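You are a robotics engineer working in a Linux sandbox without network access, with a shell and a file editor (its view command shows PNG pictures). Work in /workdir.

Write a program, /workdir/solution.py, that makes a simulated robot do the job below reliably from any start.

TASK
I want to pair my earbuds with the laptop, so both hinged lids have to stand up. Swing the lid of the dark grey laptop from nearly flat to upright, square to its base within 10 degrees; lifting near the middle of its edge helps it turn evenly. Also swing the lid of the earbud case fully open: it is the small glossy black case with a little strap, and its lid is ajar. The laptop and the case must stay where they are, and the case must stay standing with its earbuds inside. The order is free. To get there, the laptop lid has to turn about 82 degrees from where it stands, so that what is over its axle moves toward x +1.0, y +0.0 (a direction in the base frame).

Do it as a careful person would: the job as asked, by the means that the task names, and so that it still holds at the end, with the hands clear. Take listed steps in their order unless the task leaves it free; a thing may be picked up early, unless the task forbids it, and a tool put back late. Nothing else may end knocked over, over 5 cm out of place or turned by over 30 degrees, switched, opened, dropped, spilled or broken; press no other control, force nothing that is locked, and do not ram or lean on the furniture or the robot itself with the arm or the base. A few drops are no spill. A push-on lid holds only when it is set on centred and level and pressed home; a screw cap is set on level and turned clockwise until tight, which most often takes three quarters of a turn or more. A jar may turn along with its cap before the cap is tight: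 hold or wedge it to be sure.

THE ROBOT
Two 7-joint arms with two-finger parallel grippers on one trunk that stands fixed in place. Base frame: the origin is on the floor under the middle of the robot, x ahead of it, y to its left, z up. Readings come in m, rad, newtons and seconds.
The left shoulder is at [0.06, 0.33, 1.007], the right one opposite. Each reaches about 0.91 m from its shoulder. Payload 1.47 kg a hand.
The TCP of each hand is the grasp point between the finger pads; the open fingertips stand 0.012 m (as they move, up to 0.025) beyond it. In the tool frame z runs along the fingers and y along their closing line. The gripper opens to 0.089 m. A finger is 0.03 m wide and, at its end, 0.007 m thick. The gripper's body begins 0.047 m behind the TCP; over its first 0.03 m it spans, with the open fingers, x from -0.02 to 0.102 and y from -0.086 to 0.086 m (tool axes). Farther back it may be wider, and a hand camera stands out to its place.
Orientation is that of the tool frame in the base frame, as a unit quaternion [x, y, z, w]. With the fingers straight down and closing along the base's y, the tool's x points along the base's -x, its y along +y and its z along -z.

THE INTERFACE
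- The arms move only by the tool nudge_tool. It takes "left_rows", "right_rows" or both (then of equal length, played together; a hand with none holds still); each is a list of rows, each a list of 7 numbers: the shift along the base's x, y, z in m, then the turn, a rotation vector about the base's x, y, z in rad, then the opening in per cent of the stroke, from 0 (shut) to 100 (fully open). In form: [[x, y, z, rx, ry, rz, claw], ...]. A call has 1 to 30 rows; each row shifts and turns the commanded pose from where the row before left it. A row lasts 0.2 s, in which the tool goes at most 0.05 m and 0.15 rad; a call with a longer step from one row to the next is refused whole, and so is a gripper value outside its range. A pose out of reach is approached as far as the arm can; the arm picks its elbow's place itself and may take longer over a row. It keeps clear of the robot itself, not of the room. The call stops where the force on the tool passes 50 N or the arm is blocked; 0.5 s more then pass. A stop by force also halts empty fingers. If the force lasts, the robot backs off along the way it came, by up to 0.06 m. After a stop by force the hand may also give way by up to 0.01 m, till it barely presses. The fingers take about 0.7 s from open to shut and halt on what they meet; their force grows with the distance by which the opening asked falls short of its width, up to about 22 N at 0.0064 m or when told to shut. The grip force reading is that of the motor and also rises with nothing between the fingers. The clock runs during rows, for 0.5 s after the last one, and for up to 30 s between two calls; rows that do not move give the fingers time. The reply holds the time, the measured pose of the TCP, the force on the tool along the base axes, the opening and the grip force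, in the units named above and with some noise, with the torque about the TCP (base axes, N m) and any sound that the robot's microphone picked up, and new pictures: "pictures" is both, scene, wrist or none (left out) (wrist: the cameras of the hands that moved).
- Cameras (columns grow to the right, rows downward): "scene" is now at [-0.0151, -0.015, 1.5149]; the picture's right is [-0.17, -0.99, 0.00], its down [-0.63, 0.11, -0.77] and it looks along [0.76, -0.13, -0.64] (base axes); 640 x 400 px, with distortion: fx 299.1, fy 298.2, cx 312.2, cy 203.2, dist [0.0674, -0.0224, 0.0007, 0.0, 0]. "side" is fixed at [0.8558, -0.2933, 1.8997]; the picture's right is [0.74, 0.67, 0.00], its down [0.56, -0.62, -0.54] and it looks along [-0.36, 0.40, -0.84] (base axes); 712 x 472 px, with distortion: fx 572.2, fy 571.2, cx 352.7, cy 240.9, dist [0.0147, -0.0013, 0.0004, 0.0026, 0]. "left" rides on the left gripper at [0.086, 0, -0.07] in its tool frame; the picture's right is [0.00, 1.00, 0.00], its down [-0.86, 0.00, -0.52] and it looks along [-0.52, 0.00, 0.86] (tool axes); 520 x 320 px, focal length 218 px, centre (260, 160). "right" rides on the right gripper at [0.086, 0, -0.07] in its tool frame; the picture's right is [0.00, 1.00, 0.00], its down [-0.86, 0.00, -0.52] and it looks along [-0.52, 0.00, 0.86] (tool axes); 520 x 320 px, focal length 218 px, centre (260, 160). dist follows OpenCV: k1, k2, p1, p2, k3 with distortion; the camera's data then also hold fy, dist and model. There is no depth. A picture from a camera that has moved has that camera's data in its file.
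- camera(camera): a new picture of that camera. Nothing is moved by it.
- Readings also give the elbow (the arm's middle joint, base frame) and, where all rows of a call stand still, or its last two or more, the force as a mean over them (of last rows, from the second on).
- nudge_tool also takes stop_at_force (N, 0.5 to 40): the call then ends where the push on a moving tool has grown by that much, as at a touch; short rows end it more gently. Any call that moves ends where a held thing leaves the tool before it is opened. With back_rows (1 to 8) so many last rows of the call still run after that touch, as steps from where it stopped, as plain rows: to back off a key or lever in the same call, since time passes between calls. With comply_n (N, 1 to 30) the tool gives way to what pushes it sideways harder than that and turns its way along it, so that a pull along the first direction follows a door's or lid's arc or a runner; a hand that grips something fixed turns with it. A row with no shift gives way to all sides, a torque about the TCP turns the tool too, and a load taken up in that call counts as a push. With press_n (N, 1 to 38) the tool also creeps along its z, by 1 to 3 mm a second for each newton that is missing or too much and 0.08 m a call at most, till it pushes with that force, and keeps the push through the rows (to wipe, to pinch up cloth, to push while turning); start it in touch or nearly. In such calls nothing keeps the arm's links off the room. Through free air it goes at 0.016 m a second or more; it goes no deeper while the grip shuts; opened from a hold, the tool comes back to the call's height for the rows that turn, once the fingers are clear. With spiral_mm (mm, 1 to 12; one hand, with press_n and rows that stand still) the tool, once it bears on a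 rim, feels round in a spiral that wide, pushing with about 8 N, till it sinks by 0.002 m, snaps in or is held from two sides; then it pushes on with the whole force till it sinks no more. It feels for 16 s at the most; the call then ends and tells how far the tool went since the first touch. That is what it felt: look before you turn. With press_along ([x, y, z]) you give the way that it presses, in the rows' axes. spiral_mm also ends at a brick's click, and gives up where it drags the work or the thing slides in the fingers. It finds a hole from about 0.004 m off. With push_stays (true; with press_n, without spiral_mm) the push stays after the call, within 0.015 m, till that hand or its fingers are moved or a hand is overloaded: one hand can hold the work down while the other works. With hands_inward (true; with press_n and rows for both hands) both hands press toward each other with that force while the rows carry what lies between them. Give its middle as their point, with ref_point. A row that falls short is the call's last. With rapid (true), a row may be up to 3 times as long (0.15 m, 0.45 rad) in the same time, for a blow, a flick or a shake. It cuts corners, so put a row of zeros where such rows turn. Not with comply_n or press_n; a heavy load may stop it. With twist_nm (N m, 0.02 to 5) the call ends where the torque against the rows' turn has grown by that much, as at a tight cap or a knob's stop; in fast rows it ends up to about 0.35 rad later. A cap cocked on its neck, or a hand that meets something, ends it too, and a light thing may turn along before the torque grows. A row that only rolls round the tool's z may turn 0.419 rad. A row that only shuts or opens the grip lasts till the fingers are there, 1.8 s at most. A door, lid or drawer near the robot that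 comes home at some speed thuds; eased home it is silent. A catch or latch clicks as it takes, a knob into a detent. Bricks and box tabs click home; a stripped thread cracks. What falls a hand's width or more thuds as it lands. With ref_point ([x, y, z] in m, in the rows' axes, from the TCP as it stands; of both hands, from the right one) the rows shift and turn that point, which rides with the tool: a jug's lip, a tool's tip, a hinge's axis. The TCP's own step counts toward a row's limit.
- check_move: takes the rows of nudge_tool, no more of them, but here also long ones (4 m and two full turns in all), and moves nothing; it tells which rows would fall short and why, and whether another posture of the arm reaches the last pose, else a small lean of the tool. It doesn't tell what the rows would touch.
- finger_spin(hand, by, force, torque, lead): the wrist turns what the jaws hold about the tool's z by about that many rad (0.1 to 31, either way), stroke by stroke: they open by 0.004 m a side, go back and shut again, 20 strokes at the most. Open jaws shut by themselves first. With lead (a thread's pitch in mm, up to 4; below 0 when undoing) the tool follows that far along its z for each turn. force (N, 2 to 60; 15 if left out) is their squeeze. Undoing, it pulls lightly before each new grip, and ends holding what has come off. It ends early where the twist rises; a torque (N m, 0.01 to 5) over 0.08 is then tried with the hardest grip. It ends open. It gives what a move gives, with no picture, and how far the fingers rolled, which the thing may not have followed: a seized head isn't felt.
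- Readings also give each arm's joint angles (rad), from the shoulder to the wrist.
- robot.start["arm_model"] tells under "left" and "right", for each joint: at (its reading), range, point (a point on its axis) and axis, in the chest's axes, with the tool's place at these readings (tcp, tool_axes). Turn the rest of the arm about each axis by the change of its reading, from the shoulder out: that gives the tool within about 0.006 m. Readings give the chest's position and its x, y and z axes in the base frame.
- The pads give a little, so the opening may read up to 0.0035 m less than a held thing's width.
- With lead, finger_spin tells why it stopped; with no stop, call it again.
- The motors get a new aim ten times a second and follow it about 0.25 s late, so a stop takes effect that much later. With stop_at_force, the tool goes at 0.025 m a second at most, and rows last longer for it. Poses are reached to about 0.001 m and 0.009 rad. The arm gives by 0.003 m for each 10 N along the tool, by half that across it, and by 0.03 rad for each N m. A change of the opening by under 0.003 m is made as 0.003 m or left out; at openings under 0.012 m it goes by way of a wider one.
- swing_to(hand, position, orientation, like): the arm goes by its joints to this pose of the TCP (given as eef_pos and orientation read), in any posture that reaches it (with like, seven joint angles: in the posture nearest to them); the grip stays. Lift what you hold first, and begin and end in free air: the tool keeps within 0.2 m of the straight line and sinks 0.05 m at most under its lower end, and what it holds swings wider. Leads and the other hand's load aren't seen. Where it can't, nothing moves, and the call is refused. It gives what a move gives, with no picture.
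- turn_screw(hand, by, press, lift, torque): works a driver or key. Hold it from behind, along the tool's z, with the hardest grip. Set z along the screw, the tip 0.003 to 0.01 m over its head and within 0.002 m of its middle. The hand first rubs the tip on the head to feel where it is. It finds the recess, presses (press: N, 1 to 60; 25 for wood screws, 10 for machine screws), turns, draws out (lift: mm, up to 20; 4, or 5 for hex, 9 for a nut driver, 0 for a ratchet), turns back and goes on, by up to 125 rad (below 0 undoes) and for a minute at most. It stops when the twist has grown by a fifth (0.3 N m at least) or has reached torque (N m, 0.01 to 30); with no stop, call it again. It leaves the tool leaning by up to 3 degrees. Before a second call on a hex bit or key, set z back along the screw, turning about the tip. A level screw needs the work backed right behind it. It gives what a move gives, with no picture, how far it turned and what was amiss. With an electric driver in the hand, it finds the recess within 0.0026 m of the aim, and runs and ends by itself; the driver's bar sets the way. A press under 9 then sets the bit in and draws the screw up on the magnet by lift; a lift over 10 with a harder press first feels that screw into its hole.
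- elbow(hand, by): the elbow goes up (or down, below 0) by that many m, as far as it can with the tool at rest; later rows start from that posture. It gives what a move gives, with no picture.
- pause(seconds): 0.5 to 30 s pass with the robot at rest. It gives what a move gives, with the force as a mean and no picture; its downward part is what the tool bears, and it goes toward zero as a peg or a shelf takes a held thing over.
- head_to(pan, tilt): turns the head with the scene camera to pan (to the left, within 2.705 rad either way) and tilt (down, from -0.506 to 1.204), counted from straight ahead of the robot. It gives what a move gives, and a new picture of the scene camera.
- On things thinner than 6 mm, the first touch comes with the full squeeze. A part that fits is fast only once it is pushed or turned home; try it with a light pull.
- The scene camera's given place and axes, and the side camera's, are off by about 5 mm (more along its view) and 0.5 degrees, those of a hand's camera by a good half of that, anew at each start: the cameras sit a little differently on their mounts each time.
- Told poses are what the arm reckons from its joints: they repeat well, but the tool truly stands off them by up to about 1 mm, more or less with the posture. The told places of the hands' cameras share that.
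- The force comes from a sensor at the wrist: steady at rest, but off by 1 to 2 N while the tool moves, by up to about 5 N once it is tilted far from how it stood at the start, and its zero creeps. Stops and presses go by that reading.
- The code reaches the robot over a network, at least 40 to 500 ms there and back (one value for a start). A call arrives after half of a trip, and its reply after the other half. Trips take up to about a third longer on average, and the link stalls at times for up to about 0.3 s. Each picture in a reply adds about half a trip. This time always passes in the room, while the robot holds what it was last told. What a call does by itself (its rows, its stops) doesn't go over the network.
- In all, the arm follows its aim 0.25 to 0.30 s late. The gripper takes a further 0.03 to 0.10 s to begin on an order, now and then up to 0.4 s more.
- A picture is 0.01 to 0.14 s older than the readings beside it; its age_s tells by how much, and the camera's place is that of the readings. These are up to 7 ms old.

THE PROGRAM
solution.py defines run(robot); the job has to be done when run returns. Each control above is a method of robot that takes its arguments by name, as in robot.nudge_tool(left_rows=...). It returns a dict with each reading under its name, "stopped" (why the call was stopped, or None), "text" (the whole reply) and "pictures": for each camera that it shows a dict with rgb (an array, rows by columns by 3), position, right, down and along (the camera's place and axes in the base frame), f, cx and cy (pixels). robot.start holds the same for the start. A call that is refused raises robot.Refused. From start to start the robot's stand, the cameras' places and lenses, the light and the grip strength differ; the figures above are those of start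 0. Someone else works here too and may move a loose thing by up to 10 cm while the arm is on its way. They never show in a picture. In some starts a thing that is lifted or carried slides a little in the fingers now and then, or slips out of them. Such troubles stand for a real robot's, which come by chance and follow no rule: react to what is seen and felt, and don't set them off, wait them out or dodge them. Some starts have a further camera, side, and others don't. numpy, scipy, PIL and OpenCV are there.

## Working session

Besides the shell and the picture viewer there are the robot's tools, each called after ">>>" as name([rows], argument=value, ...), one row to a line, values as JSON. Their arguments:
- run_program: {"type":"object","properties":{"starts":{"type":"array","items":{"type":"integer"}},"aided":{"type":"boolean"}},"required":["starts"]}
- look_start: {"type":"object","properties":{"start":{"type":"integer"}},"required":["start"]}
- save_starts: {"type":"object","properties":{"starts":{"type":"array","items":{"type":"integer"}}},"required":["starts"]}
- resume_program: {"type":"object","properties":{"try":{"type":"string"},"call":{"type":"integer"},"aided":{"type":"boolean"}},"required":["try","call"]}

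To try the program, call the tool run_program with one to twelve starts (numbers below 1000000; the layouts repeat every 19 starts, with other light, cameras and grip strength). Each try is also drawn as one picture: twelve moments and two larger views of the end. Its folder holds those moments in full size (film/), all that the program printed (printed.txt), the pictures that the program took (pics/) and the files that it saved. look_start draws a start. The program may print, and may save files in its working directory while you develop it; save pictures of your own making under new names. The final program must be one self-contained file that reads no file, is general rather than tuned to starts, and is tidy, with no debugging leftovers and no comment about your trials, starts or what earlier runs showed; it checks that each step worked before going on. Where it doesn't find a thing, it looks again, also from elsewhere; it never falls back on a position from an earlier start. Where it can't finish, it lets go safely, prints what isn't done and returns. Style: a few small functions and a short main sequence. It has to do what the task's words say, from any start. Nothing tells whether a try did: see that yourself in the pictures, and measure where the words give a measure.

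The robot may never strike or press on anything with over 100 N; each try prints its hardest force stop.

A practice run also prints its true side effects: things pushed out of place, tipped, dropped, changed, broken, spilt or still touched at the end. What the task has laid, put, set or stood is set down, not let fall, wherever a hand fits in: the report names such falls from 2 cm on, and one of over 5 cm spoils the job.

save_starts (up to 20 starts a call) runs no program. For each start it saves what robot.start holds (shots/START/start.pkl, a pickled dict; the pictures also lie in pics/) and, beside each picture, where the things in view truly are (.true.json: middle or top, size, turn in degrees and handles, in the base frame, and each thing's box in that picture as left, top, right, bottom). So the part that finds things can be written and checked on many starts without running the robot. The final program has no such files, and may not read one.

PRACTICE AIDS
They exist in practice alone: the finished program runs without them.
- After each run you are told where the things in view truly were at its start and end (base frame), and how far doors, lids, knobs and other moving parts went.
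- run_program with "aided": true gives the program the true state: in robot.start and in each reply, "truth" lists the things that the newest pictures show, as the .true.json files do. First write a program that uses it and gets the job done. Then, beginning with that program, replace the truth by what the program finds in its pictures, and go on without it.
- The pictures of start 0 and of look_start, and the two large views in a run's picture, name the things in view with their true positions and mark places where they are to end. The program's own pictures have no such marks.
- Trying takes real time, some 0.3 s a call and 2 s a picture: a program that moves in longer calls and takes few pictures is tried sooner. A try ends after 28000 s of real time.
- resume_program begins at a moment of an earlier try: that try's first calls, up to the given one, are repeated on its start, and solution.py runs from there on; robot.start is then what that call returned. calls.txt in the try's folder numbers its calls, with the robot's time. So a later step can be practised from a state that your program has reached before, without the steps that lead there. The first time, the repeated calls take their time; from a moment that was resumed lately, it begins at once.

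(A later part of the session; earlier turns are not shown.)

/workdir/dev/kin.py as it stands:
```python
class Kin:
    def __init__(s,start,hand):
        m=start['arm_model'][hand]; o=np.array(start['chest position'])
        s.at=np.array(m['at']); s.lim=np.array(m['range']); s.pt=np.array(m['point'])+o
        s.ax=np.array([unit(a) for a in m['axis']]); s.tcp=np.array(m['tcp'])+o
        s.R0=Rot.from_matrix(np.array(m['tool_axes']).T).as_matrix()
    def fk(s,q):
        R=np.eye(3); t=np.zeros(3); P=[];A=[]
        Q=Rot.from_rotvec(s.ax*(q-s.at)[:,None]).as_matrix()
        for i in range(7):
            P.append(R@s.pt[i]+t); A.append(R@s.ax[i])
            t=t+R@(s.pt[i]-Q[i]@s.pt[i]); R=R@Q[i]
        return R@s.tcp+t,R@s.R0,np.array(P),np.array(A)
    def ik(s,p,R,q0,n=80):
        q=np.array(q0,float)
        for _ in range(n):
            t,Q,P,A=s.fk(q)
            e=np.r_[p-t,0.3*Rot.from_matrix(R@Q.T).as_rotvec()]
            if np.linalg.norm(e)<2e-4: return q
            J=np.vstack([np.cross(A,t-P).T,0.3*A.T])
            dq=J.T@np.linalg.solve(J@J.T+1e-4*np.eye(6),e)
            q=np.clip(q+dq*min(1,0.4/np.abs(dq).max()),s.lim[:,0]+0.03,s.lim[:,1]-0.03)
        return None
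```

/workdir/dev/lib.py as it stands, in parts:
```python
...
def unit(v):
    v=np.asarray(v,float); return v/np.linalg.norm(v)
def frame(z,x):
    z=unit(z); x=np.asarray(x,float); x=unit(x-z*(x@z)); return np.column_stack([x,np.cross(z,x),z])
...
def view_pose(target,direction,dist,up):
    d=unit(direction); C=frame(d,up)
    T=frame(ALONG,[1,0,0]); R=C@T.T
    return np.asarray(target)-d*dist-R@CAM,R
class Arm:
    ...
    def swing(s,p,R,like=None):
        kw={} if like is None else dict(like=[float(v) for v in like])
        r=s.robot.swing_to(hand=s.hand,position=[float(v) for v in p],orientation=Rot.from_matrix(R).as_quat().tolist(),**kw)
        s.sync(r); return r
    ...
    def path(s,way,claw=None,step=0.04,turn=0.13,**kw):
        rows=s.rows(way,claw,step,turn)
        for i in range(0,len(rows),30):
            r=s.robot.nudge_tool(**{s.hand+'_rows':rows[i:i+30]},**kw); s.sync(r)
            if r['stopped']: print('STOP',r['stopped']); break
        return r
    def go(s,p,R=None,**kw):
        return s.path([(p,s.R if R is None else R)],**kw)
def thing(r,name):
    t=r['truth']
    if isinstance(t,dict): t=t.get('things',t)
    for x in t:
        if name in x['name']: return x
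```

```bash
cd /workdir; cat > dev/vis.py <<'EOF'
import json, cv2
from PIL import Image
def loadpic(base):
    c=json.load(open(base+'.json'))
    for k in('position','right','down','along'): c[k]=np.array(c[k])
    c['rgb']=np.array(Image.open(base+'.png').convert('RGB')); return c
def ray(c,uv):
    return unit(c['along']+c['right']*(uv[0]-c['cx'])/c['f']+c['down']*(uv[1]-c['cy'])/c['f'])
def proj(c,P):
    d=np.asarray(P)-c['position']; z=d@c['along']
    return np.stack([c['cx']+c['f']*(d@c['right'])/z,c['cy']+c['f']*(d@c['down'])/z],-1)
def tri(obs):
    A=np.zeros((3,3));b=np.zeros(3)
    for c,uv in obs:
        d=ray(c,uv); M=np.eye(3)-np.outer(d,d); A+=M; b+=M@c['position']
    P=np.linalg.solve(A,b)
    return P,[ (proj(c,P)-uv).round(1).tolist() for c,uv in obs]
EOF
cat > /tmp/t.py <<'EOF'
exec(open('dev/lib.py').read()); exec(open('dev/vis.py').read())
C=[loadpic(f'runs/002_start1/pics/{n}_left') for n in('004','008','012','015')]
O=[(208,98),(210,112),(198,100),(200,100)]
def uv(i,x,y): return (C[i],np.array([O[i][0]+(x-840*(i%2))/7,O[i][1]+(y-840*(i//2))/7]))
F={'lipL':[(0,250,375),(1,1062,380),(2,522,1228),(3,1225,1235)],'lipR':[(0,440,335),(1,1280,332),(2,516,1058),(3,1372,1108)],
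'L':[(0,265,455),(1,1080,478),(3,1230,1332)],'R':[(0,465,412),(1,1312,430),(3,1390,1192)],'LED':[(0,405,527),(1,1240,570),(3,1368,1339)],'strap':[(0,748,595),(1,1635,675),(3,1522,1302)],'ring':[(0,683,378),(1,1552,400)]}
a=unit([0.01,0.953,-0.302]); f=unit(np.array([1,0,0])-a*a[0]); u=np.cross(f,a); M=np.array([f,a,u]); piv=np.array([0.612,0.234,0.973])
for k,v in F.items():
    P,res=tri([uv(*o) for o in v]); print(k,P,M@(P-piv)*1000,res)
EOF
python3 /tmp/t.py
```

```text
lipL [0.5934 0.247  0.9828] [-18.6865   9.2333  13.2435] [[0.2, -1.7], [-0.0, 1.8], [0.4, -0.7], [-0.5, 0.6]]
lipR [0.593  0.2245 0.9894] [-18.8794 -14.1837  12.8114] [[0.6, -1.9], [-0.2, 1.3], [0.8, 0.7], [-0.2, -0.1]]
L [0.593  0.2459 0.97  ] [-19.1648  12.0579   0.759 ] [[0.1, -1.9], [-0.4, 1.8], [0.5, 0.1]]
R [0.5919 0.2213 0.9775] [-19.9213 -13.6746   0.4448] [[0.5, -1.3], [-0.8, 1.5], [0.3, -0.2]]
LED [0.5879 0.2285 0.9617] [-24.0677  -2.0783 -12.4058] [[0.2, -1.5], [-0.4, 1.2], [0.4, 0.3]]
strap [0.5998 0.1781 0.9332] [-11.7425 -41.3426 -54.8451] [[0.3, -1.5], [-0.5, 1.0], [0.4, 0.4]]
ring [0.5861 0.1978 0.9868] [-25.4699 -38.9494   2.2292] [[0.1, 0.0], [-0.1, -0.0]]
```

```bash
cd /workdir; cat >> dev/lib.py <<'EOF'
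def pitched(deg,yaw=0):
    a=np.radians(deg)
    return Rot.from_euler('z',yaw,degrees=True).as_matrix()@frame([np.cos(a),0,-np.sin(a)],[np.sin(a),0,np.cos(a)])
def case_frame(t):
    a=unit(t['axis']); f=unit(np.cross(a,[0,0,1])); u=np.cross(f,a)
    return np.array(t['pivot']),np.column_stack([f,a,u])
def show(r,names=('earbud case lid',)):
    for x in r['truth']:
        if x['name'] in names: print('   ',{k:v for k,v in x.items() if k in('name','centre','axis','pivot','now','handles')})
EOF
cat > dev/e3.py <<'EOF'
def run(robot):
    L=Arm(robot,'left'); Rt=Arm(robot,'right')
    o,M=case_frame(thing(robot.start,'earbud case lid'))
    p,R=view_pose(o+[-0.005,0,0],[0,1,-0.5],0.2,[0,0,-1])
    print(p)
    Rt.swing(p+[0,0,0.08],R); Rt.go(p,R)
    def pose(f,u,pitch):
        R=M@pitched(pitch)
        return o+M@[f,0,u]-R@[0.015,0,0.0245],R
    def arc(th,r=0.0195): 
        return pose(-r*np.cos(np.radians(th)),r*np.sin(np.radians(th)),np.clip(th,40,65))
    p,R=pose(-0.05,0.06,40)
    L.swing(p,R,like=[0,0.2,0,2.1,0,0.1,0])
    L.go(*pose(-0.04,0.01,40),claw=0)
    r=L.go(*pose(-0.03,0.0065,40),pictures='wrist'); show(r)
    robot.camera(camera='right')
    r=L.go(*arc(20),step=0.002)
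    show(robot.camera(camera='right'))
    for th in range(30,101,10):
        r=L.path([arc(th-5),arc(th)],step=0.001,turn=0.03)
        print(th,r['left_wrist_force'],r['left_eef_pos']-arc(th)[0])
        show(robot.camera(camera='right'))
    L.go(*pose(-0.015,0.03,65),step=0.002)
    r=L.go(*pose(-0.05,0.06,65))
    show(robot.camera(camera='right'))
EOF
cat dev/lib.py dev/e3.py > solution.py
```

```text
(no output)
```

>>> run_program(starts=[1], aided=true)

```text
start 1: the program crashed; ended at 0 s after 1 calls; force stops 0; side effects: none; picture: runs/004_start1/film.png
truly, at the start (base frame, m): laptop lid middle [0.632, -0.1, 0.965], turned to 8.3 degrees (shut 0.0, open 125.0); earbud case lid middle [0.606, 0.239, 0.99], turned to 29.9 degrees (shut 0.0, open 95.0)
truly, at the end (base frame, m): laptop lid middle [0.632, -0.1, 0.965], turned to 8.3 degrees (shut 0.0, open 125.0); earbud case lid middle [0.606, 0.239, 0.99], turned to 29.9 degrees (shut 0.0, open 95.0)
truly, parts that move: laptop lid turns from 0 (shut) to 125 (open) degrees: 8.3 at the start, 8.3 to 8.3 on the way, 8.3 at the end; earbud case lid turns from 0 (shut) to 95 (open) degrees: 29.9 at the start, 29.9 to 29.9 on the way, 29.9 at the end
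[0.607  0.1652 1.0491]
Traceback (most recent call last):
  File "solution.py", line 60, in run
    Rt.swing(p+[0,0,0.08],R); Rt.go(p,R)
    ~~~~~~~~^^^^^^^^^^^^^^^^
  File "solution.py", line 22, in swing
    r=s.robot.swing_to(hand=s.hand,position=[float(v) for v in p],orientation=Rot.from_matrix(R).as_quat().tolist(),**kw)
Refused: it found no way there; nothing moved
```

```bash
cd /workdir; cat > /tmp/k1.py <<'EOF'
exec(open('dev/lib.py').read()); exec(open('dev/kin.py').read())
s=pickle.load(open('shots/1/start.pkl','rb'))
K=Kin(s,'right')
o=np.array([0.607,0.234,0.973])
for d in([0,1,-0.5],[0.3,1,-0.4],[0.6,1,-0.5],[0,1,-0.8]):
  for dist in(0.2,0.26):
    for up in(1,-1):
        p,R=view_pose(o,d,dist,[0,0,up])
        q=K.ik(p,R,K.at if up<0 else [0.7,0.3,0,1.5,0,0.5,0],200)
        print(d,dist,up,p,R[:,2],None if q is None else q.round(2))
EOF
python3 /tmp/k1.py
```

```text
[0, 1, -0.5] 0.2 1 [0.607  0.1318 0.9823] [0.     0.9968 0.0804] [-0.45  1.49  1.47  1.66  0.54  0.4  -2.04]
[0, 1, -0.5] 0.2 -1 [0.607  0.1652 1.0491] [ 0.      0.5337 -0.8457] None
[0, 1, -0.5] 0.26 1 [0.607  0.0781 1.0092] [0.     0.9968 0.0804] [-0.49  1.03  1.18  1.71  1.16  0.75 -2.31]
[0, 1, -0.5] 0.26 -1 [0.607  0.1115 1.076 ] [ 0.      0.5337 -0.8457] None
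[0.3, 1, -0.4] 0.2 1 [0.5775 0.1357 0.9723] [0.2828 0.9426 0.1773] [-0.45  1.99  1.54  1.87 -1.   -0.15 -1.  ]
[0.3, 1, -0.4] 0.2 -1 [0.5852 0.1613 1.0421] [ 0.1764  0.5878 -0.7895] None
[0.3, 1, -0.4] 0.26 1 [0.5614 0.082  0.9938] [0.2828 0.9426 0.1773] [-0.66  1.9   1.52  2.14 -0.56 -0.18 -1.35]
[0.3, 1, -0.4] 0.26 -1 [0.5691 0.1076 1.0635] [ 0.1764  0.5878 -0.7895] None
[0.6, 1, -0.5] 0.2 1 [0.5542 0.146  0.9763] [0.5095 0.8492 0.1387] [ 0.08  1.04  0.69  1.9  -0.59 -1.13 -0.32]
[0.6, 1, -0.5] 0.2 -1 [0.5694 0.1713 1.045 ] [ 0.2996  0.4994 -0.8129] [-0.08  0.73  1.15  1.48 -0.74  0.75 -3.02]
[0.6, 1, -0.5] 0.26 1 [0.5259 0.0988 1.    ] [0.5095 0.8492 0.1387] [-0.02  0.87  0.7   2.14 -0.59 -1.21 -0.29]
[0.6, 1, -0.5] 0.26 -1 [0.541  0.124  1.0686] [ 0.2996  0.4994 -0.8129] [-0.37  0.63  1.37  1.69 -0.7   0.74 -3.02]
[0, 1, -0.8] 0.2 1 [0.607  0.136  1.0036] [ 0.      0.9915 -0.1302] [-0.29  0.95  1.11  1.6   1.04  0.59 -2.09]
[0, 1, -0.8] 0.2 -1 [0.607  0.1827 1.0619] [ 0.      0.3447 -0.9387] None
[0, 1, -0.8] 0.26 1 [0.607  0.0892 1.041 ] [ 0.      0.9915 -0.1302] [-0.28  0.67  0.87  1.66  1.28  0.84 -2.11]
[0, 1, -0.8] 0.26 -1 [0.607  0.1358 1.0994] [ 0.      0.3447 -0.9387] None
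```

```bash
cd /workdir; python3 - <<'EOF'
s=open('dev/e3.py').read()
s=s.replace("""    p,R=view_pose(o+[-0.005,0,0],[0,1,-0.5],0.2,[0,0,-1])
    print(p)
    Rt.swing(p+[0,0,0.08],R); Rt.go(p,R)
""","")
s=s.replace("""    L.go(*pose(-0.04,0.01,40),claw=0)
""","""    p,R=view_pose(o+[-0.005,0,0],[0,1,-0.8],0.25,[0,0,1])
    Rt.swing(p+[0,-0.05,0.08],R,like=[-0.28,0.67,0.87,1.66,1.28,0.84,-2.11]); Rt.go(p,R)
    L.go(*pose(-0.04,0.01,40),claw=0)
""")
open('dev/e3.py','w').write(s)
EOF
cat dev/lib.py dev/e3.py > solution.py
```

```text
(no output)
```

>>> run_program(starts=[1], aided=true)

```text
start 1: the program ran to its end; ended at 40 s after 27 calls; force stops 0; side effects: none; picture: runs/005_start1/film.png
truly, at the start (base frame, m): laptop lid middle [0.632, -0.1, 0.965], turned to 8.3 degrees (shut 0.0, open 125.0); earbud case lid middle [0.606, 0.239, 0.99], turned to 29.9 degrees (shut 0.0, open 95.0)
truly, at the end (base frame, m): laptop lid middle [0.631, -0.1, 0.964], turned to 7.8 degrees (shut 0.0, open 125.0); earbud case lid middle [0.625, 0.237, 0.986], turned to 94.6 degrees (shut 0.0, open 95.0); left earbud middle [0.601, 0.244, 0.963], turned -87.0 degrees; right earbud middle [0.601, 0.222, 0.969], turned -88.0 degrees; earbud case middle [0.6, 0.22, 0.948], turned -91.0 degrees; desk mat middle [0.632, -0.087, 0.932], turned -90.0 degrees; laptop middle [0.63, -0.1, 0.939], turned -90.0 degrees; phone middle [0.85, 0.243, 1.072], turned -90.0 degrees; phone side key middle [0.858, 0.218, 1.109], slid to -0.0 (shut 0.0, open 0.001); tablet middle [0.839, -0.092, 1.091], turned -90.0 degrees; instrument gain knob middle [0.902, 0.213, 0.956], turned to 60.0 degrees (shut 0.0, open 300.0); desk middle [0.823, -0.117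, 0.889], slid to 0.0001 (shut 0.0, open 0.17); microphone gain knob middle [0.902, 0.241, 0.956], turned to 0.0 degrees (shut 0.0, open 300.0); stylus middle [0.864, -0.082, 1.194], turned -90.0 degrees; phantom power key middle [0.908, 0.271, 0.952], slid to -0.0 (shut 0.0, open 0.002); wireless receiver middle [0.873, 0.357, 0.948], turned -90.0 degrees
truly, parts that move: laptop lid turns from 0 (shut) to 125 (open) degrees: 8.3 at the start, 7.8 to 8.3 on the way, 7.8 at the end; earbud case lid turns from 0 (shut) to 95 (open) degrees: 29.9 at the start, 29.9 to 94.6 on the way, 94.6 at the end; phone side key slides from 0 (shut) to 1 (open) mm: -0 at the start, -0 to -0 on the way, -0 at the end; monitor level knob turns from 0 (shut) to 300 (open) degrees: 150 at the start, 150 to 150 on the way, 150 at the end; instrument gain knob turns from 0 (shut) to 300 (open) degrees: 60 at the start, 60 to 60 on the way, 60 at the end; headphone level knob turns from 0 (shut) to 300 (open) degrees: 100 at the start, 100 to 100 on the way, 100 at the end; desk slides from 0 (shut) to 170 (open) mm: -0 at the start, -0 to 0.1 on the way, 0.1 at the end; tablet power key slides from 0 (shut) to 1 (open) mm: -0 at the start, -0 to -0 on the way, -0 at the end
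    {'name': 'earbud case lid', 'centre': [0.606, 0.239, 0.99], 'handles': [[0.592, 0.238, 0.987]], 'axis': [0.01, 0.95, -0.3], 'pivot': [0.612, 0.234, 0.973], 'now': 29.9}
    {'name': 'earbud case lid', 'centre': [0.606, 0.239, 0.99], 'handles': [[0.592, 0.238, 0.987]], 'axis': [0.01, 0.95, -0.3], 'pivot': [0.612, 0.234, 0.973], 'now': 29.9}
30 [-0.3, 0.8, -0.3] [ 0.0003  0.     -0.0004]
    {'name': 'earbud case lid', 'centre': [0.606, 0.239, 0.99], 'handles': [[0.592, 0.238, 0.987]], 'axis': [0.01, 0.95, -0.3], 'pivot': [0.612, 0.234, 0.973], 'now': 30.3}
40 [-0.3, 0.6, -0.2] [-0.0004 -0.0002  0.0001]
    {'name': 'earbud case lid', 'centre': [0.608, 0.239, 0.991], 'handles': [[0.594, 0.239, 0.989]], 'axis': [0.01, 0.95, -0.3], 'pivot': [0.612, 0.234, 0.973], 'now': 37.5}
50 [-0.2, 0.4, -0.6] [ 0.0005 -0.0003  0.0007]
    {'name': 'earbud case lid', 'centre': [0.612, 0.239, 0.991], 'handles': [[0.598, 0.24, 0.993]], 'axis': [0.02, 0.95, -0.3], 'pivot': [0.612, 0.234, 0.973], 'now': 50.5}
60 [-0.4, 0.3, -0.3] [-0.0008  0.0006 -0.0006]
    {'name': 'earbud case lid', 'centre': [0.615, 0.239, 0.991], 'handles': [[0.601, 0.24, 0.994]], 'axis': [0.02, 0.95, -0.3], 'pivot': [0.612, 0.234, 0.973], 'now': 57.4}
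70 [-0.6, 0.4, -0.3] [ 0.0003 -0.0007  0.0005]
    {'name': 'earbud case lid', 'centre': [0.619, 0.239, 0.99], 'handles': [[0.606, 0.241, 0.996]], 'axis': [0.02, 0.95, -0.3], 'pivot': [0.612, 0.234, 0.973], 'now': 70.0}
80 [-0.6, 0.4, -0.1] [-0.0003 -0.     -0.0007]
    {'name': 'earbud case lid', 'centre': [0.621, 0.238, 0.989], 'handles': [[0.609, 0.241, 0.996]], 'axis': [0.02, 0.95, -0.3], 'pivot': [0.612, 0.234, 0.973], 'now': 76.2}
90 [-0.6, 0.3, -0.4] [0.0001 0.0005 0.0006]
    {'name': 'earbud case lid', 'centre': [0.624, 0.238, 0.987], 'handles': [[0.614, 0.241, 0.996]], 'axis': [0.02, 0.95, -0.3], 'pivot': [0.612, 0.234, 0.973], 'now': 88.4}
100 [-0.7, 0.5, -0.5] [-0.0002 -0.0002 -0.0005]
    {'name': 'earbud case lid', 'centre': [0.625, 0.237, 0.986], 'handles': [[0.617, 0.241, 0.996]], 'axis': [0.02, 0.95, -0.3], 'pivot': [0.612, 0.234, 0.973], 'now': 94.6}
    {'name': 'earbud case lid', 'centre': [0.625, 0.237, 0.986], 'handles': [[0.617, 0.241, 0.996]], 'axis': [0.02, 0.95, -0.3], 'pivot': [0.612, 0.234, 0.973], 'now': 94.6}
```

```bash
cd /workdir; ls runs/005_start1/pics | grep png; python3 -c "
from PIL import Image
import glob
fs=sorted(glob.glob('runs/005_start1/pics/*_right.png'))[1:]
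W=Image.new('RGB',(480*4,480*3))
for i,f in enumerate(fs):
    im=Image.open(f).crop((200,100,320,220)).resize((480,480),Image.BICUBIC).point(lambda v:min(255,300*(v/255)**0.6))
    W.paste(im,(480*(i%4),480*(i//4)))
f=sorted(glob.glob('runs/005_start1/pics/*_left.png'))[1]
W.paste(Image.open(f).resize((480,295)),(1440,960))
W.save('/tmp/a.png')
"
```

```text
000_left.png
000_right.png
000_scene.png
000_side.png
006_left.png
007_right.png
010_right.png
012_right.png
014_right.png
017_right.png
020_right.png
022_right.png
025_right.png
027_right.png
029_right.png
033_right.png
```

View /tmp/a.png

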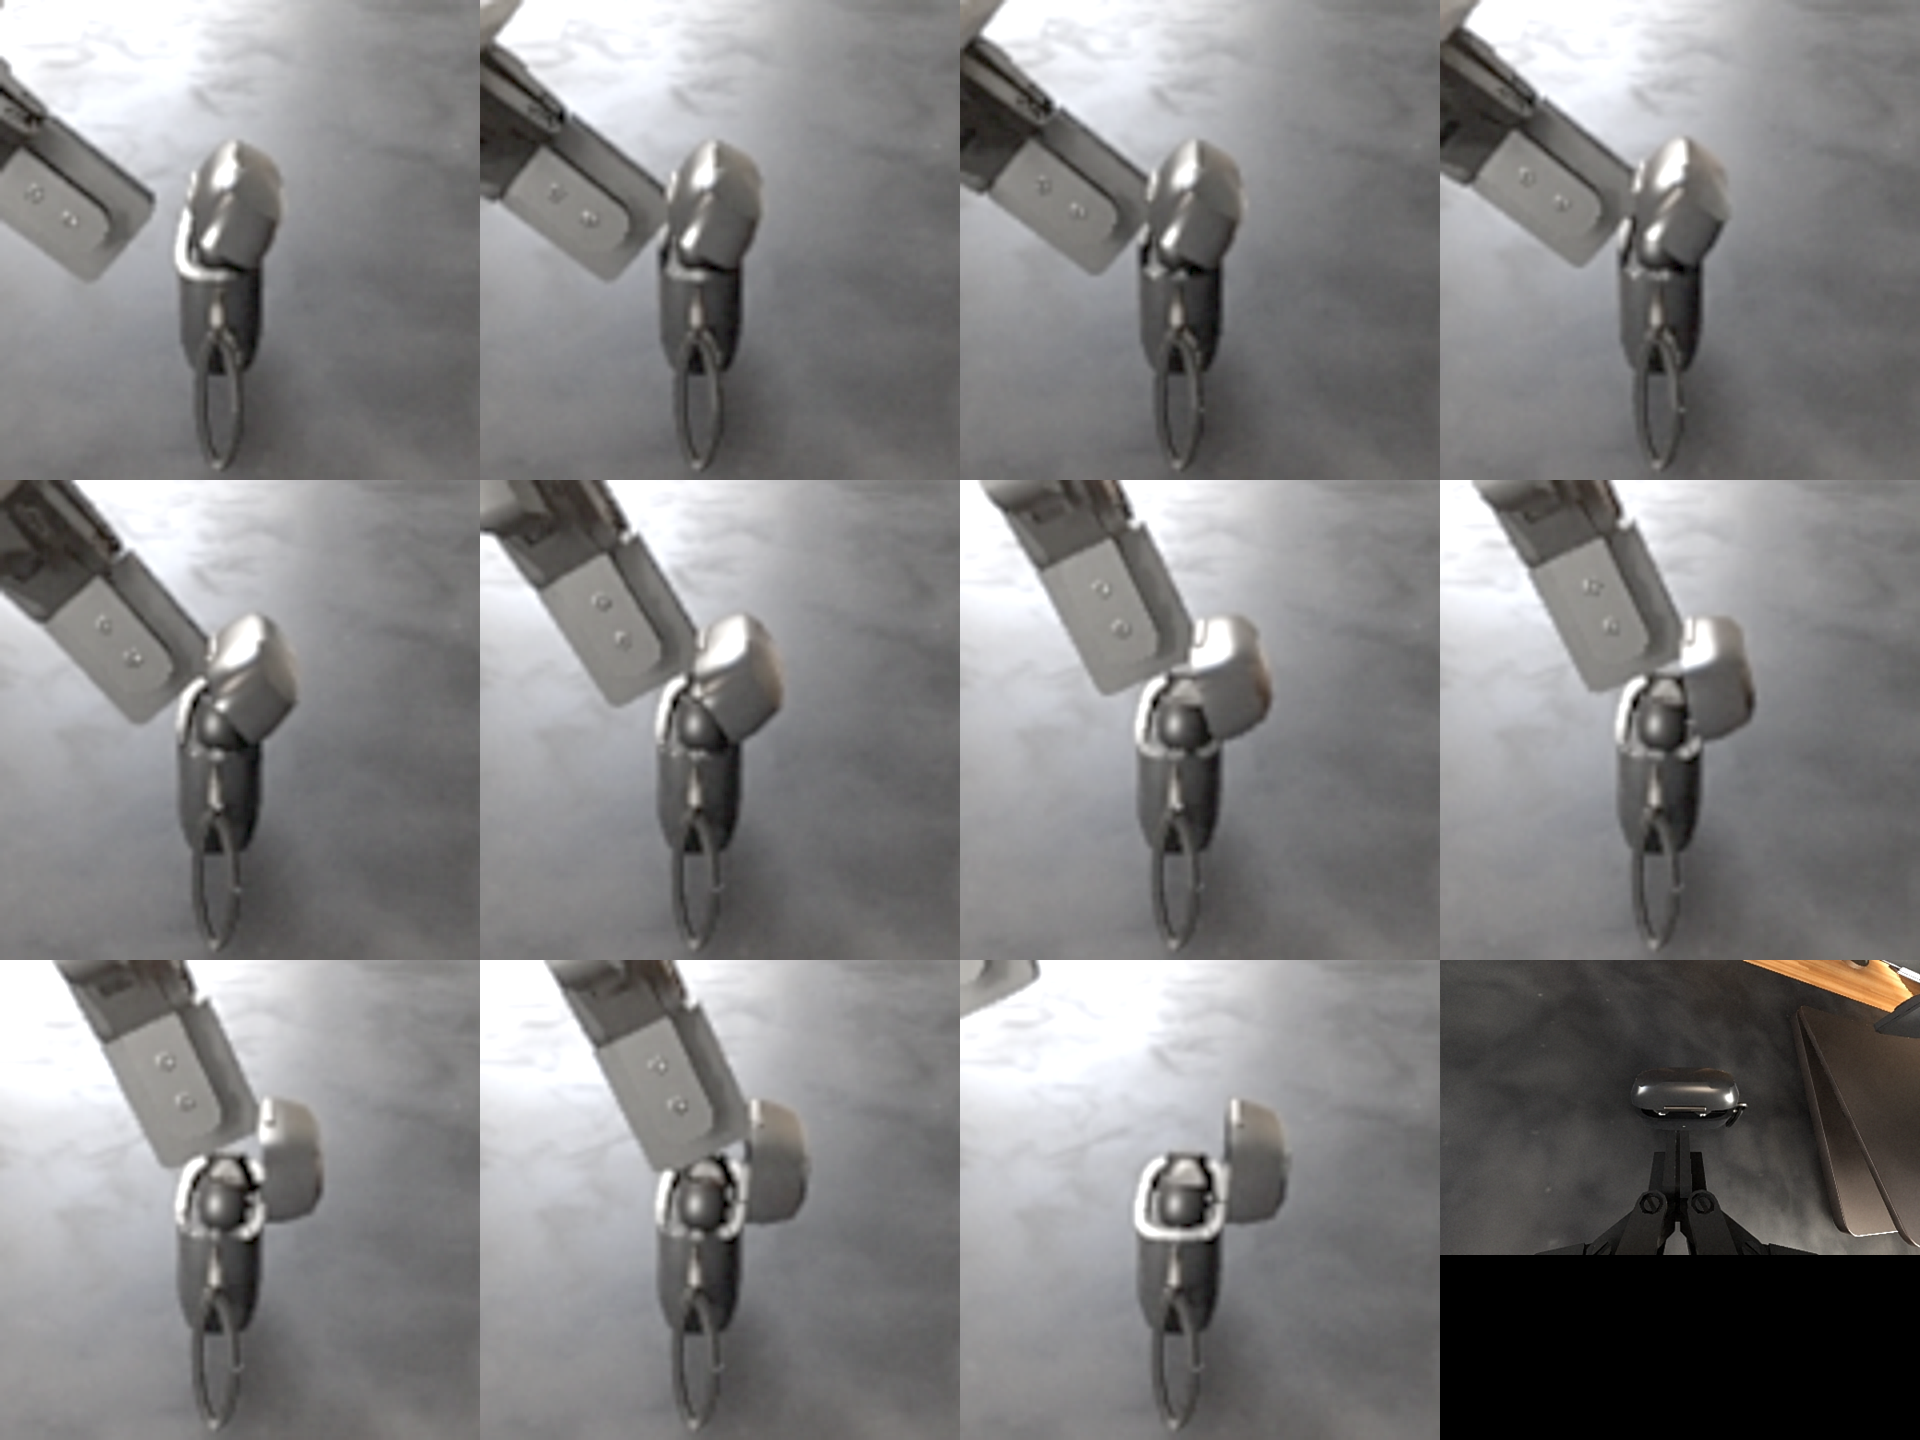

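```bash
cd /workdir; tail -8 runs/005_start1/calls.txt; cat > dev/e4.py <<'EOF'
def run(robot):
    L=Arm(robot,'left'); L.claw=0
    t={'axis': [0.01, 0.95, -0.3], 'pivot': [0.612, 0.234, 0.973]}
    o,M=case_frame(t)
    def pose(f,u,pitch):
        R=M@pitched(pitch)
        return o+M@[f,0,u]-R@[0.015,0,0.0245],R
    for f in (0.005,0.007,0.009,0.011,0.013,0.015):
        r=L.go(*pose(f,0.019,65),step=0.001)
        print('push',f,r['left_wrist_force'],M.T@(r['left_eef_pos']-pose(0,0.019,65)[0]))
        show(robot.camera(camera='right'))
        r=L.go(*pose(-0.002,0.019,65),step=0.001)
        show(robot.camera(camera='right'),('earbud case lid','earbud case'))
EOF
cat dev/lib.py dev/e4.py > solution.py
```

```text
20 29.9 s camera
21 32.0 s nudge_tool
22 32.4 s camera
23 34.3 s nudge_tool
24 34.6 s camera
25 38.0 s nudge_tool
26 39.4 s nudge_tool
27 39.8 s camera
```

>>> resume_program(try="005_start1", call=23, aided=true)

```text
start 1: the program ran to its end; ended at 82 s after 24 calls; force stops 0; side effects: buds case tipped; buds case was pushed out of place; picture: runs/006_start1/film.png
truly, at the start (base frame, m): laptop lid middle [0.632, -0.1, 0.965], turned to 8.3 degrees (shut 0.0, open 125.0); earbud case lid middle [0.606, 0.239, 0.99], turned to 29.9 degrees (shut 0.0, open 95.0)
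truly, at the end (base frame, m): laptop lid middle [0.631, -0.1, 0.962], turned to 6.6 degrees (shut 0.0, open 125.0); earbud case lid middle [0.664, 0.23, 0.942], turned to 95.0 degrees (shut 0.0, open 95.0); earbud case middle [0.618, 0.217, 0.947], turned -81.0 degrees; left earbud middle [0.634, 0.237, 0.955], turned -77.0 degrees; right earbud middle [0.638, 0.215, 0.955], turned -87.0 degrees; desk mat middle [0.632, -0.087, 0.932], turned -90.0 degrees; laptop middle [0.63, -0.1, 0.939], turned -90.0 degrees; phone middle [0.85, 0.243, 1.072], turned -90.0 degrees; phone side key middle [0.858, 0.218, 1.109], slid to -0.0 (shut 0.0, open 0.001); tablet middle [0.839, -0.092, 1.091], turned -90.0 degrees; wireless receiver middle [0.873, 0.357, 0.948], turned -90.0 degrees; microphone gain knob middle [0.902, 0.241, 0.956], turned to 0.0 degrees (shut 0.0, open 300.0); instrument gain knob middle [0.902, 0.213, 0.956], turned to 60.0 degrees (shut 0.0, open 300.0); monitor level knob middle [0.902, 0.299, 0.956], turned to 150.0 degrees (shut 0.0, open 300.0); phantom power key middle [0.908, 0.271, 0.952], slid to -0.0 (shut 0.0, open 0.002); headphone level knob middle [0.902, 0.325, 0.956], turned to 100.0 degrees (shut 0.0, open 300.0)
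truly, parts that move: laptop lid turns from 0 (shut) to 125 (open) degrees: 8.3 at the start, 6.6 to 8.3 on the way, 6.6 at the end; earbud case lid turns from 0 (shut) to 95 (open) degrees: 29.9 at the start, 29.9 to 95 on the way, 95 at the end; phone side key slides from 0 (shut) to 1 (open) mm: -0 at the start, -0 to -0 on the way, -0 at the end; monitor level knob turns from 0 (shut) to 300 (open) degrees: 150 at the start, 150 to 150 on the way, 150 at the end; instrument gain knob turns from 0 (shut) to 300 (open) degrees: 60 at the start, 60 to 60 on the way, 60 at the end; headphone level knob turns from 0 (shut) to 300 (open) degrees: 100 at the start, 100 to 100 on the way, 100 at the end; desk slides from 0 (shut) to 170 (open) mm: -0 at the start, -0 to 0.1 on the way, 0.1 at the end; tablet power key slides from 0 (shut) to 1 (open) mm: -0 at the start, -0 to -0 on the way, -0 at the end
centre': [0.626, 0.237, 0.986], 'handles': [[0.617, 0.241, 0.996]], 'axis': [0.02, 0.95, -0.3], 'pivot': [0.612, 0.234, 0.973], 'now': 95.0}
    {'name': 'earbud case', 'centre': [0.6, 0.22, 0.948]}
push 0.007 [-0.8, 0.6, -0.5] [ 0.0069 -0.0001 -0.0005]
    {'name': 'earbud case lid', 'centre': [0.629, 0.237, 0.985], 'handles': [[0.62, 0.24, 0.996]], 'axis': [0.0, 0.96, -0.29], 'pivot': [0.614, 0.233, 0.973], 'now': 95.0}
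    {'name': 'earbud case lid', 'centre': [0.626, 0.237, 0.986], 'handles': [[0.617, 0.241, 0.996]], 'axis': [0.02, 0.95, -0.3], 'pivot': [0.612, 0.234, 0.973], 'now': 95.0}
    {'name': 'earbud case', 'centre': [0.6, 0.22, 0.948]}
push 0.009 [-0.7, 0.6, -0.5] [0.0086 0.0005 0.0013]
    {'name': 'earbud case lid', 'centre': [0.631, 0.236, 0.984], 'handles': [[0.623, 0.24, 0.995]], 'axis': [-0.01, 0.96, -0.28], 'pivot': [0.616, 0.233, 0.973], 'now': 95.0}
    {'name': 'earbud case lid', 'centre': [0.626, 0.237, 0.986], 'handles': [[0.617, 0.241, 0.996]], 'axis': [0.02, 0.95, -0.3], 'pivot': [0.612, 0.234, 0.973], 'now': 95.0}
    {'name': 'earbud case', 'centre': [0.6, 0.22, 0.948]}
push 0.011 [-0.6, 0.4, -0.4] [ 0.0117  0.0008 -0.0009]
    {'name': 'earbud case lid', 'centre': [0.633, 0.236, 0.983], 'handles': [[0.626, 0.239, 0.995]], 'axis': [-0.02, 0.96, -0.27], 'pivot': [0.618, 0.233, 0.972], 'now': 95.0}
    {'name': 'earbud case lid', 'centre': [0.626, 0.237, 0.986], 'handles': [[0.617, 0.241, 0.996]], 'axis': [0.02, 0.95, -0.3], 'pivot': [0.612, 0.234, 0.973], 'now': 95.0}
    {'name': 'earbud case', 'centre': [0.6, 0.22, 0.948]}
push 0.013 [-0.5, 0.7, -0.3] [0.013  0.0005 0.001 ]
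    {'name': 'earbud case lid', 'centre': [0.635, 0.235, 0.982], 'handles': [[0.628, 0.239, 0.994]], 'axis': [-0.03, 0.96, -0.26], 'pivot': [0.619, 0.232, 0.972], 'now': 95.0}
    {'name': 'earbud case lid', 'centre': [0.626, 0.237, 0.986], 'handles': [[0.617, 0.241, 0.996]], 'axis': [0.02, 0.95, -0.3], 'pivot': [0.612, 0.234, 0.973], 'now': 95.0}
    {'name': 'earbud case', 'centre': [0.6, 0.22, 0.948]}
push 0.015 [-0.4, 0.3, -0.3] [ 0.0156  0.0006 -0.001 ]
    {'name': 'earbud case lid', 'centre': [0.664, 0.23, 0.942], 'handles': [[0.67, 0.231, 0.955]], 'axis': [-0.16, 0.99, 0.0], 'pivot': [0.647, 0.227, 0.949], 'now': 95.0}
    {'name': 'earbud case lid', 'centre': [0.664, 0.23, 0.942], 'handles': [[0.67, 0.231, 0.955]], 'axis': [-0.16, 0.99, 0.0], 'pivot': [0.647, 0.227, 0.949], 'now': 95.0}
    {'name': 'earbud case', 'centre': [0.618, 0.217, 0.947]}
```

```bash
cd /workdir; python3 - <<'EOF'
exec(open('dev/lib.py').read()); exec(open('dev/kin.py').read())
for i in range(0,19,2):
    s=pickle.load(open(f'shots/{i}/start.pkl','rb'))
    for h in('left','right'):
        c=s['pictures'][h]; R=Rot.from_quat(s[h+'_orientation']).as_matrix()
        print(i,h,R.T@(c['position']-s[h+'_eef_pos']),R.T@c['along'],c['f'],c['cx'],c['cy'],c['rgb'].shape,'dist' in c, s['pictures']['scene']['f'],s['pictures']['scene']['rgb'].shape)
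s=pickle.load(open('shots/0/start.pkl','rb'))
K=Kin(s,'right')
for piv in([0.752,-0.1,0.945],[0.852,-0.05,0.945]):
  for roll in(90,-90):
    q=np.array([0.4,0.2,0,2.2,0,-0.3,0])
    for th in(3,20,45,70,90):
        R=pitched(np.interp(th,[10,90],[30,10]))@Rot.from_euler('z',roll,degrees=True).as_matrix()
        tip=np.array(piv)+0.226*np.array([-np.cos(np.radians(th)),0,np.sin(np.radians(th))])
        p=tip-R@[0,-0.0445*np.sign(R[2,1]),0.012]
        q2=K.ik(p,R,q,200)
        if q2 is not None: q=q2
        print(piv[0],roll,th,R[:,0],p,None if q2 is None else q2.round(2))
EOF
```

```text
0 left [ 0.0865 -0.0008 -0.0707] [-0.5177 -0.0008  0.8556] 217.7 260.0 160.0 (320, 520, 3) False 299.1 (400, 640, 3)
0 right [ 0.0871  0.0002 -0.0703] [-0.5178 -0.0008  0.8555] 217.7 260.0 160.0 (320, 520, 3) False 299.1 (400, 640, 3)
2 left [ 0.0859 -0.0005 -0.0704] [-0.5161 -0.0017  0.8566] 217.7 260.0 160.0 (320, 520, 3) False 321.3 (400, 640, 3)
2 right [ 0.0869  0.     -0.07  ] [-0.5171 -0.0025  0.856 ] 217.7 260.0 160.0 (320, 520, 3) False 321.3 (400, 640, 3)
4 left [ 0.0854  0.0008 -0.0701] [-0.5156 -0.0002  0.8568] 217.7 260.0 160.0 (320, 520, 3) False 256.4 (400, 640, 3)
4 right [ 0.0854  0.     -0.0703] [-0.5172  0.0013  0.8559] 217.7 260.0 160.0 (320, 520, 3) False 256.4 (400, 640, 3)
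6 left [ 0.0867  0.0007 -0.0708] [-0.5175  0.0013  0.8556] 217.7 260.0 160.0 (320, 520, 3) False 323.8 (400, 640, 3)
6 right [ 0.0859  0.0006 -0.0702] [-0.5187  0.0015  0.855 ] 217.7 260.0 160.0 (320, 520, 3) False 323.8 (400, 640, 3)
8 left [ 0.0865 -0.0006 -0.0707] [-0.5166 -0.0001  0.8561] 217.7 260.0 160.0 (320, 520, 3) False 275.1 (400, 640, 3)
8 right [ 0.0868  0.0004 -0.0702] [-0.5176 -0.0015  0.8556] 217.7 260.0 160.0 (320, 520, 3) False 275.1 (400, 640, 3)
10 left [ 0.0865  0.0006 -0.0706] [-0.5169  0.0009  0.8561] 217.7 260.0 160.0 (320, 520, 3) False 271.1 (400, 640, 3)
10 right [ 0.0856  0.0004 -0.0702] [-0.5174  0.0006  0.8557] 217.7 260.0 160.0 (320, 520, 3) False 271.1 (400, 640, 3)
12 left [ 0.0863  0.0006 -0.0704] [-0.5156  0.001   0.8568] 217.7 260.0 160.0 (320, 520, 3) False 285.6 (400, 640, 3)
12 right [ 0.0855  0.0004 -0.0701] [-0.5149  0.0003  0.8573] 217.7 260.0 160.0 (320, 520, 3) False 285.6 (400, 640, 3)
14 left [ 0.0865 -0.0006 -0.0707] [-0.5178 -0.0002  0.8555] 217.7 260.0 160.0 (320, 520, 3) False 292.8 (400, 640, 3)
14 right [ 0.0872  0.     -0.0702] [-0.5179 -0.0008  0.8554] 217.7 260.0 160.0 (320, 520, 3) False 292.8 (400, 640, 3)
16 left [ 0.0868  0.0005 -0.0707] [-0.5176  0.      0.8556] 217.7 260.0 160.0 (320, 520, 3) False 297.7 (400, 640, 3)
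16 right [ 0.0857  0.0006 -0.07  ] [-0.5166 -0.0005  0.8562] 217.7 260.0 160.0 (320, 520, 3) False 297.7 (400, 640, 3)
18 left [ 0.0871  0.0002 -0.0707] [-0.5166  0.0018  0.8563] 217.7 260.0 160.0 (320, 520, 3) False 268.9 (400, 640, 3)
18 right [ 0.0866  0.0007 -0.0701] [-0.5168  0.0016  0.8561] 217.7 260.0 160.0 (320, 520, 3) False 268.9 (400, 640, 3)
0.752 90 3 [ 0. -1.  0.] [ 0.5382 -0.1     1.0014] [ 0.9   0.14 -0.03  2.3   1.43 -0.73  0.73]
0.752 90 20 [ 0. -1.  0.] [ 0.5495 -0.1     1.0673] [ 0.9   0.07 -0.04  2.15  1.61 -0.74  0.45]
0.752 90 45 [ 0. -1.  0.] [ 0.5971 -0.1     1.1506] [ 0.86  0.11 -0.07  1.88  1.68 -0.72  0.22]
0.752 90 70 [ 0. -1.  0.] [ 0.6746 -0.1     1.2035] [ 0.78  0.29 -0.11  1.54  1.7  -0.64  0.08]
0.752 90 90 [ 0. -1.  0.] [ 0.7479 -0.1     1.2169] [ 0.69  0.52 -0.13  1.22  1.71 -0.55  0.02]
0.752 -90 3 [0. 1. 0.] [ 0.5382 -0.1     1.0014] [ 2.23  0.64 -1.54  2.47  1.01 -0.17 -1.68]
0.752 -90 20 [0. 1. 0.] [ 0.5495 -0.1     1.0673] [ 2.3   0.77 -1.74  2.4   1.01  0.02 -1.71]
0.752 -90 45 [0. 1. 0.] [ 0.5971 -0.1     1.1506] [ 2.15  0.76 -1.77  2.2   0.94  0.05 -1.73]
0.752 -90 70 [0. 1. 0.] [ 0.6746 -0.1     1.2035] [ 1.79  0.68 -1.55  1.92  0.88 -0.02 -1.74]
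0.752 -90 90 [0. 1. 0.] [ 0.7479 -0.1     1.2169] [ 1.38  0.7  -1.24  1.65  0.85 -0.1  -1.74]
0.852 90 3 [ 0. -1.  0.] [ 0.6382 -0.05    1.0014] [ 0.92  0.46 -0.16  1.78  1.66 -0.61  0.42]
0.852 90 20 [ 0. -1.  0.] [ 0.6495 -0.05    1.0673] [ 0.86  0.43 -0.12  1.6   1.84 -0.65  0.13]
0.852 90 45 [ 0. -1.  0.] [ 0.6971 -0.05    1.1506] [ 0.74  0.53 -0.05  1.2   1.98 -0.7  -0.19]
0.852 90 70 [ 0. -1.  0.] [ 0.7746 -0.05    1.2035] None
0.852 90 90 [ 0. -1.  0.] [ 0.8479 -0.05    1.2169] None
0.852 -90 3 [0. 1. 0.] [ 0.6382 -0.05    1.0014] [ 1.72  0.69 -1.3   2.17  0.18 -0.11 -0.95]
0.852 -90 20 [0. 1. 0.] [ 0.6495 -0.05    1.0673] [ 1.78  0.65 -1.42  2.09  0.16 -0.01 -0.99]
0.852 -90 45 [0. 1. 0.] [ 0.6971 -0.05    1.1506] [ 1.62  0.64 -1.39  1.86  0.13  0.04 -1.02]
0.852 -90 70 [0. 1. 0.] [ 0.7746 -0.05    1.2035] [ 1.24  0.72 -1.16  1.49  0.13  0.07 -1.03]
0.852 -90 90 [0. 1. 0.] [ 0.8479 -0.05    1.2169] [ 0.88  0.91 -0.99  1.05  0.16  0.12 -1.  ]
```

```bash
cd /workdir; cat > dev/e5.py <<'EOF'
def run(robot):
    L=Arm(robot,'left'); Rt=Arm(robot,'right')
    piv=np.array(thing(robot.start,'laptop lid')['pivot'])
    def pose(th,r=0.226):
        R=pitched(np.interp(th,[10,90],[30,15]),np.interp(th,[30,90],[0,15]))@Rot.from_euler('z',-90,degrees=True).as_matrix()
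        tip=piv+r*np.array([-np.cos(np.radians(th)),0,np.sin(np.radians(th))])
        return tip-R@[0,-0.0445*np.sign(R[2,1]),0.012],R
    p,R=view_pose(piv+[-0.15,0,0.1],[0.3,-1,-0.45],0.45,[0,0,1]); print(p)
    L.swing(p,R,like=[-0.6,0.5,0,1.65,0.6,1.0,-2.0])
    p,R=pose(4.2)
    r=Rt.swing(p+[-0.06,0,0.12],R,like=[1.0,0.3,-0.6,2.2,0.2,-0.1,-1.2]); print(r['right_joint angles'])
    Rt.go(p+[-0.05,0,0.01],R)
    robot.camera(camera='left')
    r=Rt.go(p,R,step=0.005,stop_at_force=3,pictures='wrist'); print(r['right_wrist_force'],r['right_joint angles'])
    show(robot.camera(camera='left'),('laptop lid',))
    for th in range(10,91,10):
        r=Rt.path([pose(th-5),pose(th)],step=0.008)
        print(th,r['right_wrist_force'],r['right_eef_pos']-pose(th)[0],r['right_joint angles'])
        show(robot.camera(camera='left'),('laptop lid',))
    Rt.go(Rt.p+[-0.15,0,0])
    p,R=view_pose(piv+[-0.05,0,0.1],[1,0.2,-0.7],0.45,[0,0,1])
    Rt.go(p,R,pictures='both')
EOF
cat dev/lib.py dev/e5.py > solution.py
```

```text
(no output)
```

>>> run_program(starts=[0], aided=true)

```text
start 0: the program ran to its end; ended at 35 s after 26 calls; force stops 0; side effects: none; picture: runs/007_start0/film.png
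truly, at the start (base frame, m): laptop lid middle [0.732, -0.05, 0.965], turned to 8.3 degrees (shut 0.0, open 125.0); earbud case lid middle [0.706, 0.289, 0.99], turned to 29.9 degrees (shut 0.0, open 95.0)
truly, at the end (base frame, m): laptop lid middle [0.856, -0.05, 1.068], turned to 90.8 degrees (shut 0.0, open 125.0); earbud case lid middle [0.706, 0.289, 0.99], turned to 29.6 degrees (shut 0.0, open 95.0); right earbud middle [0.7, 0.271, 0.969], turned -88.0 degrees; left earbud middle [0.701, 0.293, 0.963], turned -86.0 degrees; earbud case middle [0.7, 0.27, 0.948], turned -90.0 degrees; left control key middle [0.58, -0.303, 0.948], slid to -0.0 (shut 0.0, open 0.002); left shift key middle [0.601, -0.311, 0.949], slid to -0.0 (shut 0.0, open 0.002); caps lock key middle [0.621, -0.307, 0.95], slid to -0.0 (shut 0.0, open 0.002); function key middle [0.58, -0.327, 0.948], slid to -0.0 (shut 0.0, open 0.002); phone middle [0.95, 0.293, 1.072], turned -90.0 degrees; phone side key middle [0.958, 0.268, 1.109], slid to -0.0 (shut 0.0, open 0.001); laptop middle [0.73, -0.05, 0.939], turned -90.0 degrees; desk mat middle [0.732, -0.037, 0.932], turned -90.0 degrees; two key middle [0.663, -0.336, 0.953], slid to -0.0 (shut 0.0, open 0.002); f1 key middle [0.679, -0.327, 0.954], slid to -0.0 (shut 0.0, open 0.002); d key middle [0.621, -0.37, 0.95], slid to -0.0 (shut 0.0, open 0.002)
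truly, parts that move: laptop lid turns from 0 (shut) to 125 (open) degrees: 8.3 at the start, 8.3 to 90.8 on the way, 90.8 at the end; earbud case lid turns from 0 (shut) to 95 (open) degrees: 29.9 at the start, 29.6 to 29.9 on the way, 29.6 at the end; phone side key slides from 0 (shut) to 1 (open) mm: -0 at the start, -0 to -0 on the way, -0 at the end; instrument gain knob turns from 0 (shut) to 300 (open) degrees: 60 at the start, 60 to 60 on the way, 60 at the end; microphone gain knob turns from 0 (shut) to 300 (open) degrees: 0 at the start, 0 to 0 on the way, 0 at the end; left control key slides from 0 (shut) to 2 (open) mm: -0 at the start, -0 to -0 on the way, -0 at the end; caps lock key slides from 0 (shut) to 2 (open) mm: -0 at the start, -0 to -0 on the way, -0 at the end; tab key slides from 0 (shut) to 2 (open) mm: -0 at the start, -0 to -0 on the way, -0 at the end
': [0.732, -0.05, 0.965], 'handles': [[0.609, -0.05, 0.983]], 'axis': [0.0, 1.0, 0.0], 'pivot': [0.852, -0.05, 0.945], 'now': 8.3}
10 [-2.8, -1.6, -5.0] [-0.0005 -0.0013 -0.0022] [1.77, 0.719, -1.325, 2.1, 0.648, -0.021, -1.379]
    {'name': 'laptop lid', 'centre': [0.733, -0.05, 0.971], 'handles': [[0.611, -0.05, 0.995]], 'axis': [0.0, 1.0, 0.0], 'pivot': [0.852, -0.05, 0.946], 'now': 11.1}
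20 [-1.9, -1.5, -4.2] [0.0003 0.0001 0.0019] [1.794, 0.733, -1.407, 2.037, 0.663, 0.042, -1.41]
    {'name': 'laptop lid', 'centre': [0.739, -0.05, 0.991], 'handles': [[0.623, -0.05, 1.035]], 'axis': [0.0, 1.0, 0.0], 'pivot': [0.852, -0.05, 0.946], 'now': 21.0}
30 [-1.8, -1.3, -5.3] [-0.0003  0.0002 -0.0003] [1.763, 0.73, -1.436, 1.962, 0.632, 0.089, -1.407]
    {'name': 'laptop lid', 'centre': [0.747, -0.05, 1.008], 'handles': [[0.639, -0.05, 1.069]], 'axis': [0.0, 1.0, 0.0], 'pivot': [0.852, -0.05, 0.946], 'now': 29.9}
40 [-4.3, -0.6, -3.3] [-0.001   0.0004 -0.0003] [1.677, 0.665, -1.388, 1.88, 0.593, 0.072, -1.454]
    {'name': 'laptop lid', 'centre': [0.76, -0.05, 1.025], 'handles': [[0.664, -0.05, 1.104]], 'axis': [0.0, 1.0, 0.0], 'pivot': [0.852, -0.05, 0.946], 'now': 39.8}
50 [-4.0, 0.3, -3.3] [0.0003 0.0003 0.0017] [1.529, 0.614, -1.281, 1.756, 0.557, 0.08, -1.503]
    {'name': 'laptop lid', 'centre': [0.776, -0.05, 1.041], 'handles': [[0.696, -0.05, 1.136]], 'axis': [0.0, 1.0, 0.0], 'pivot': [0.852, -0.05, 0.946], 'now': 50.4}
60 [-4.9, 0.8, -1.6] [-0.0005  0.0001  0.0012] [1.321, 0.567, -1.087, 1.63, 0.536, 0.054, -1.585]
    {'name': 'laptop lid', 'centre': [0.794, -0.05, 1.053], 'handles': [[0.732, -0.05, 1.16]], 'axis': [0.0, 1.0, 0.0], 'pivot': [0.852, -0.05, 0.946], 'now': 60.4}
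70 [-4.9, 0.6, -0.2] [-0.0005  0.0001  0.0009] [1.103, 0.599, -0.906, 1.454, 0.595, 0.075, -1.693]
    {'name': 'laptop lid', 'centre': [0.813, -0.05, 1.061], 'handles': [[0.772, -0.05, 1.178]], 'axis': [0.0, 1.0, 0.0], 'pivot': [0.852, -0.05, 0.946], 'now': 70.5}
80 [-4.2, 0.9, 0.7] [ 0.0005 -0.0002  0.0011] [0.862, 0.66, -0.689, 1.248, 0.62, 0.098, -1.784]
    {'name': 'laptop lid', 'centre': [0.835, -0.05, 1.066], 'handles': [[0.815, -0.05, 1.189]], 'axis': [0.0, 1.0, 0.0], 'pivot': [0.852, -0.05, 0.946], 'now': 80.8}
90 [-3.5, 0.8, 1.4] [-0.0004 -0.0006  0.0004] [0.67, 0.784, -0.531, 1.002, 0.635, 0.134, -1.848]
    {'name': 'laptop lid', 'centre': [0.856, -0.05, 1.068], 'handles': [[0.858, -0.05, 1.192]], 'axis': [0.0, 1.0, 0.0], 'pivot': [0.852, -0.05, 0.946], 'now': 90.8}
```

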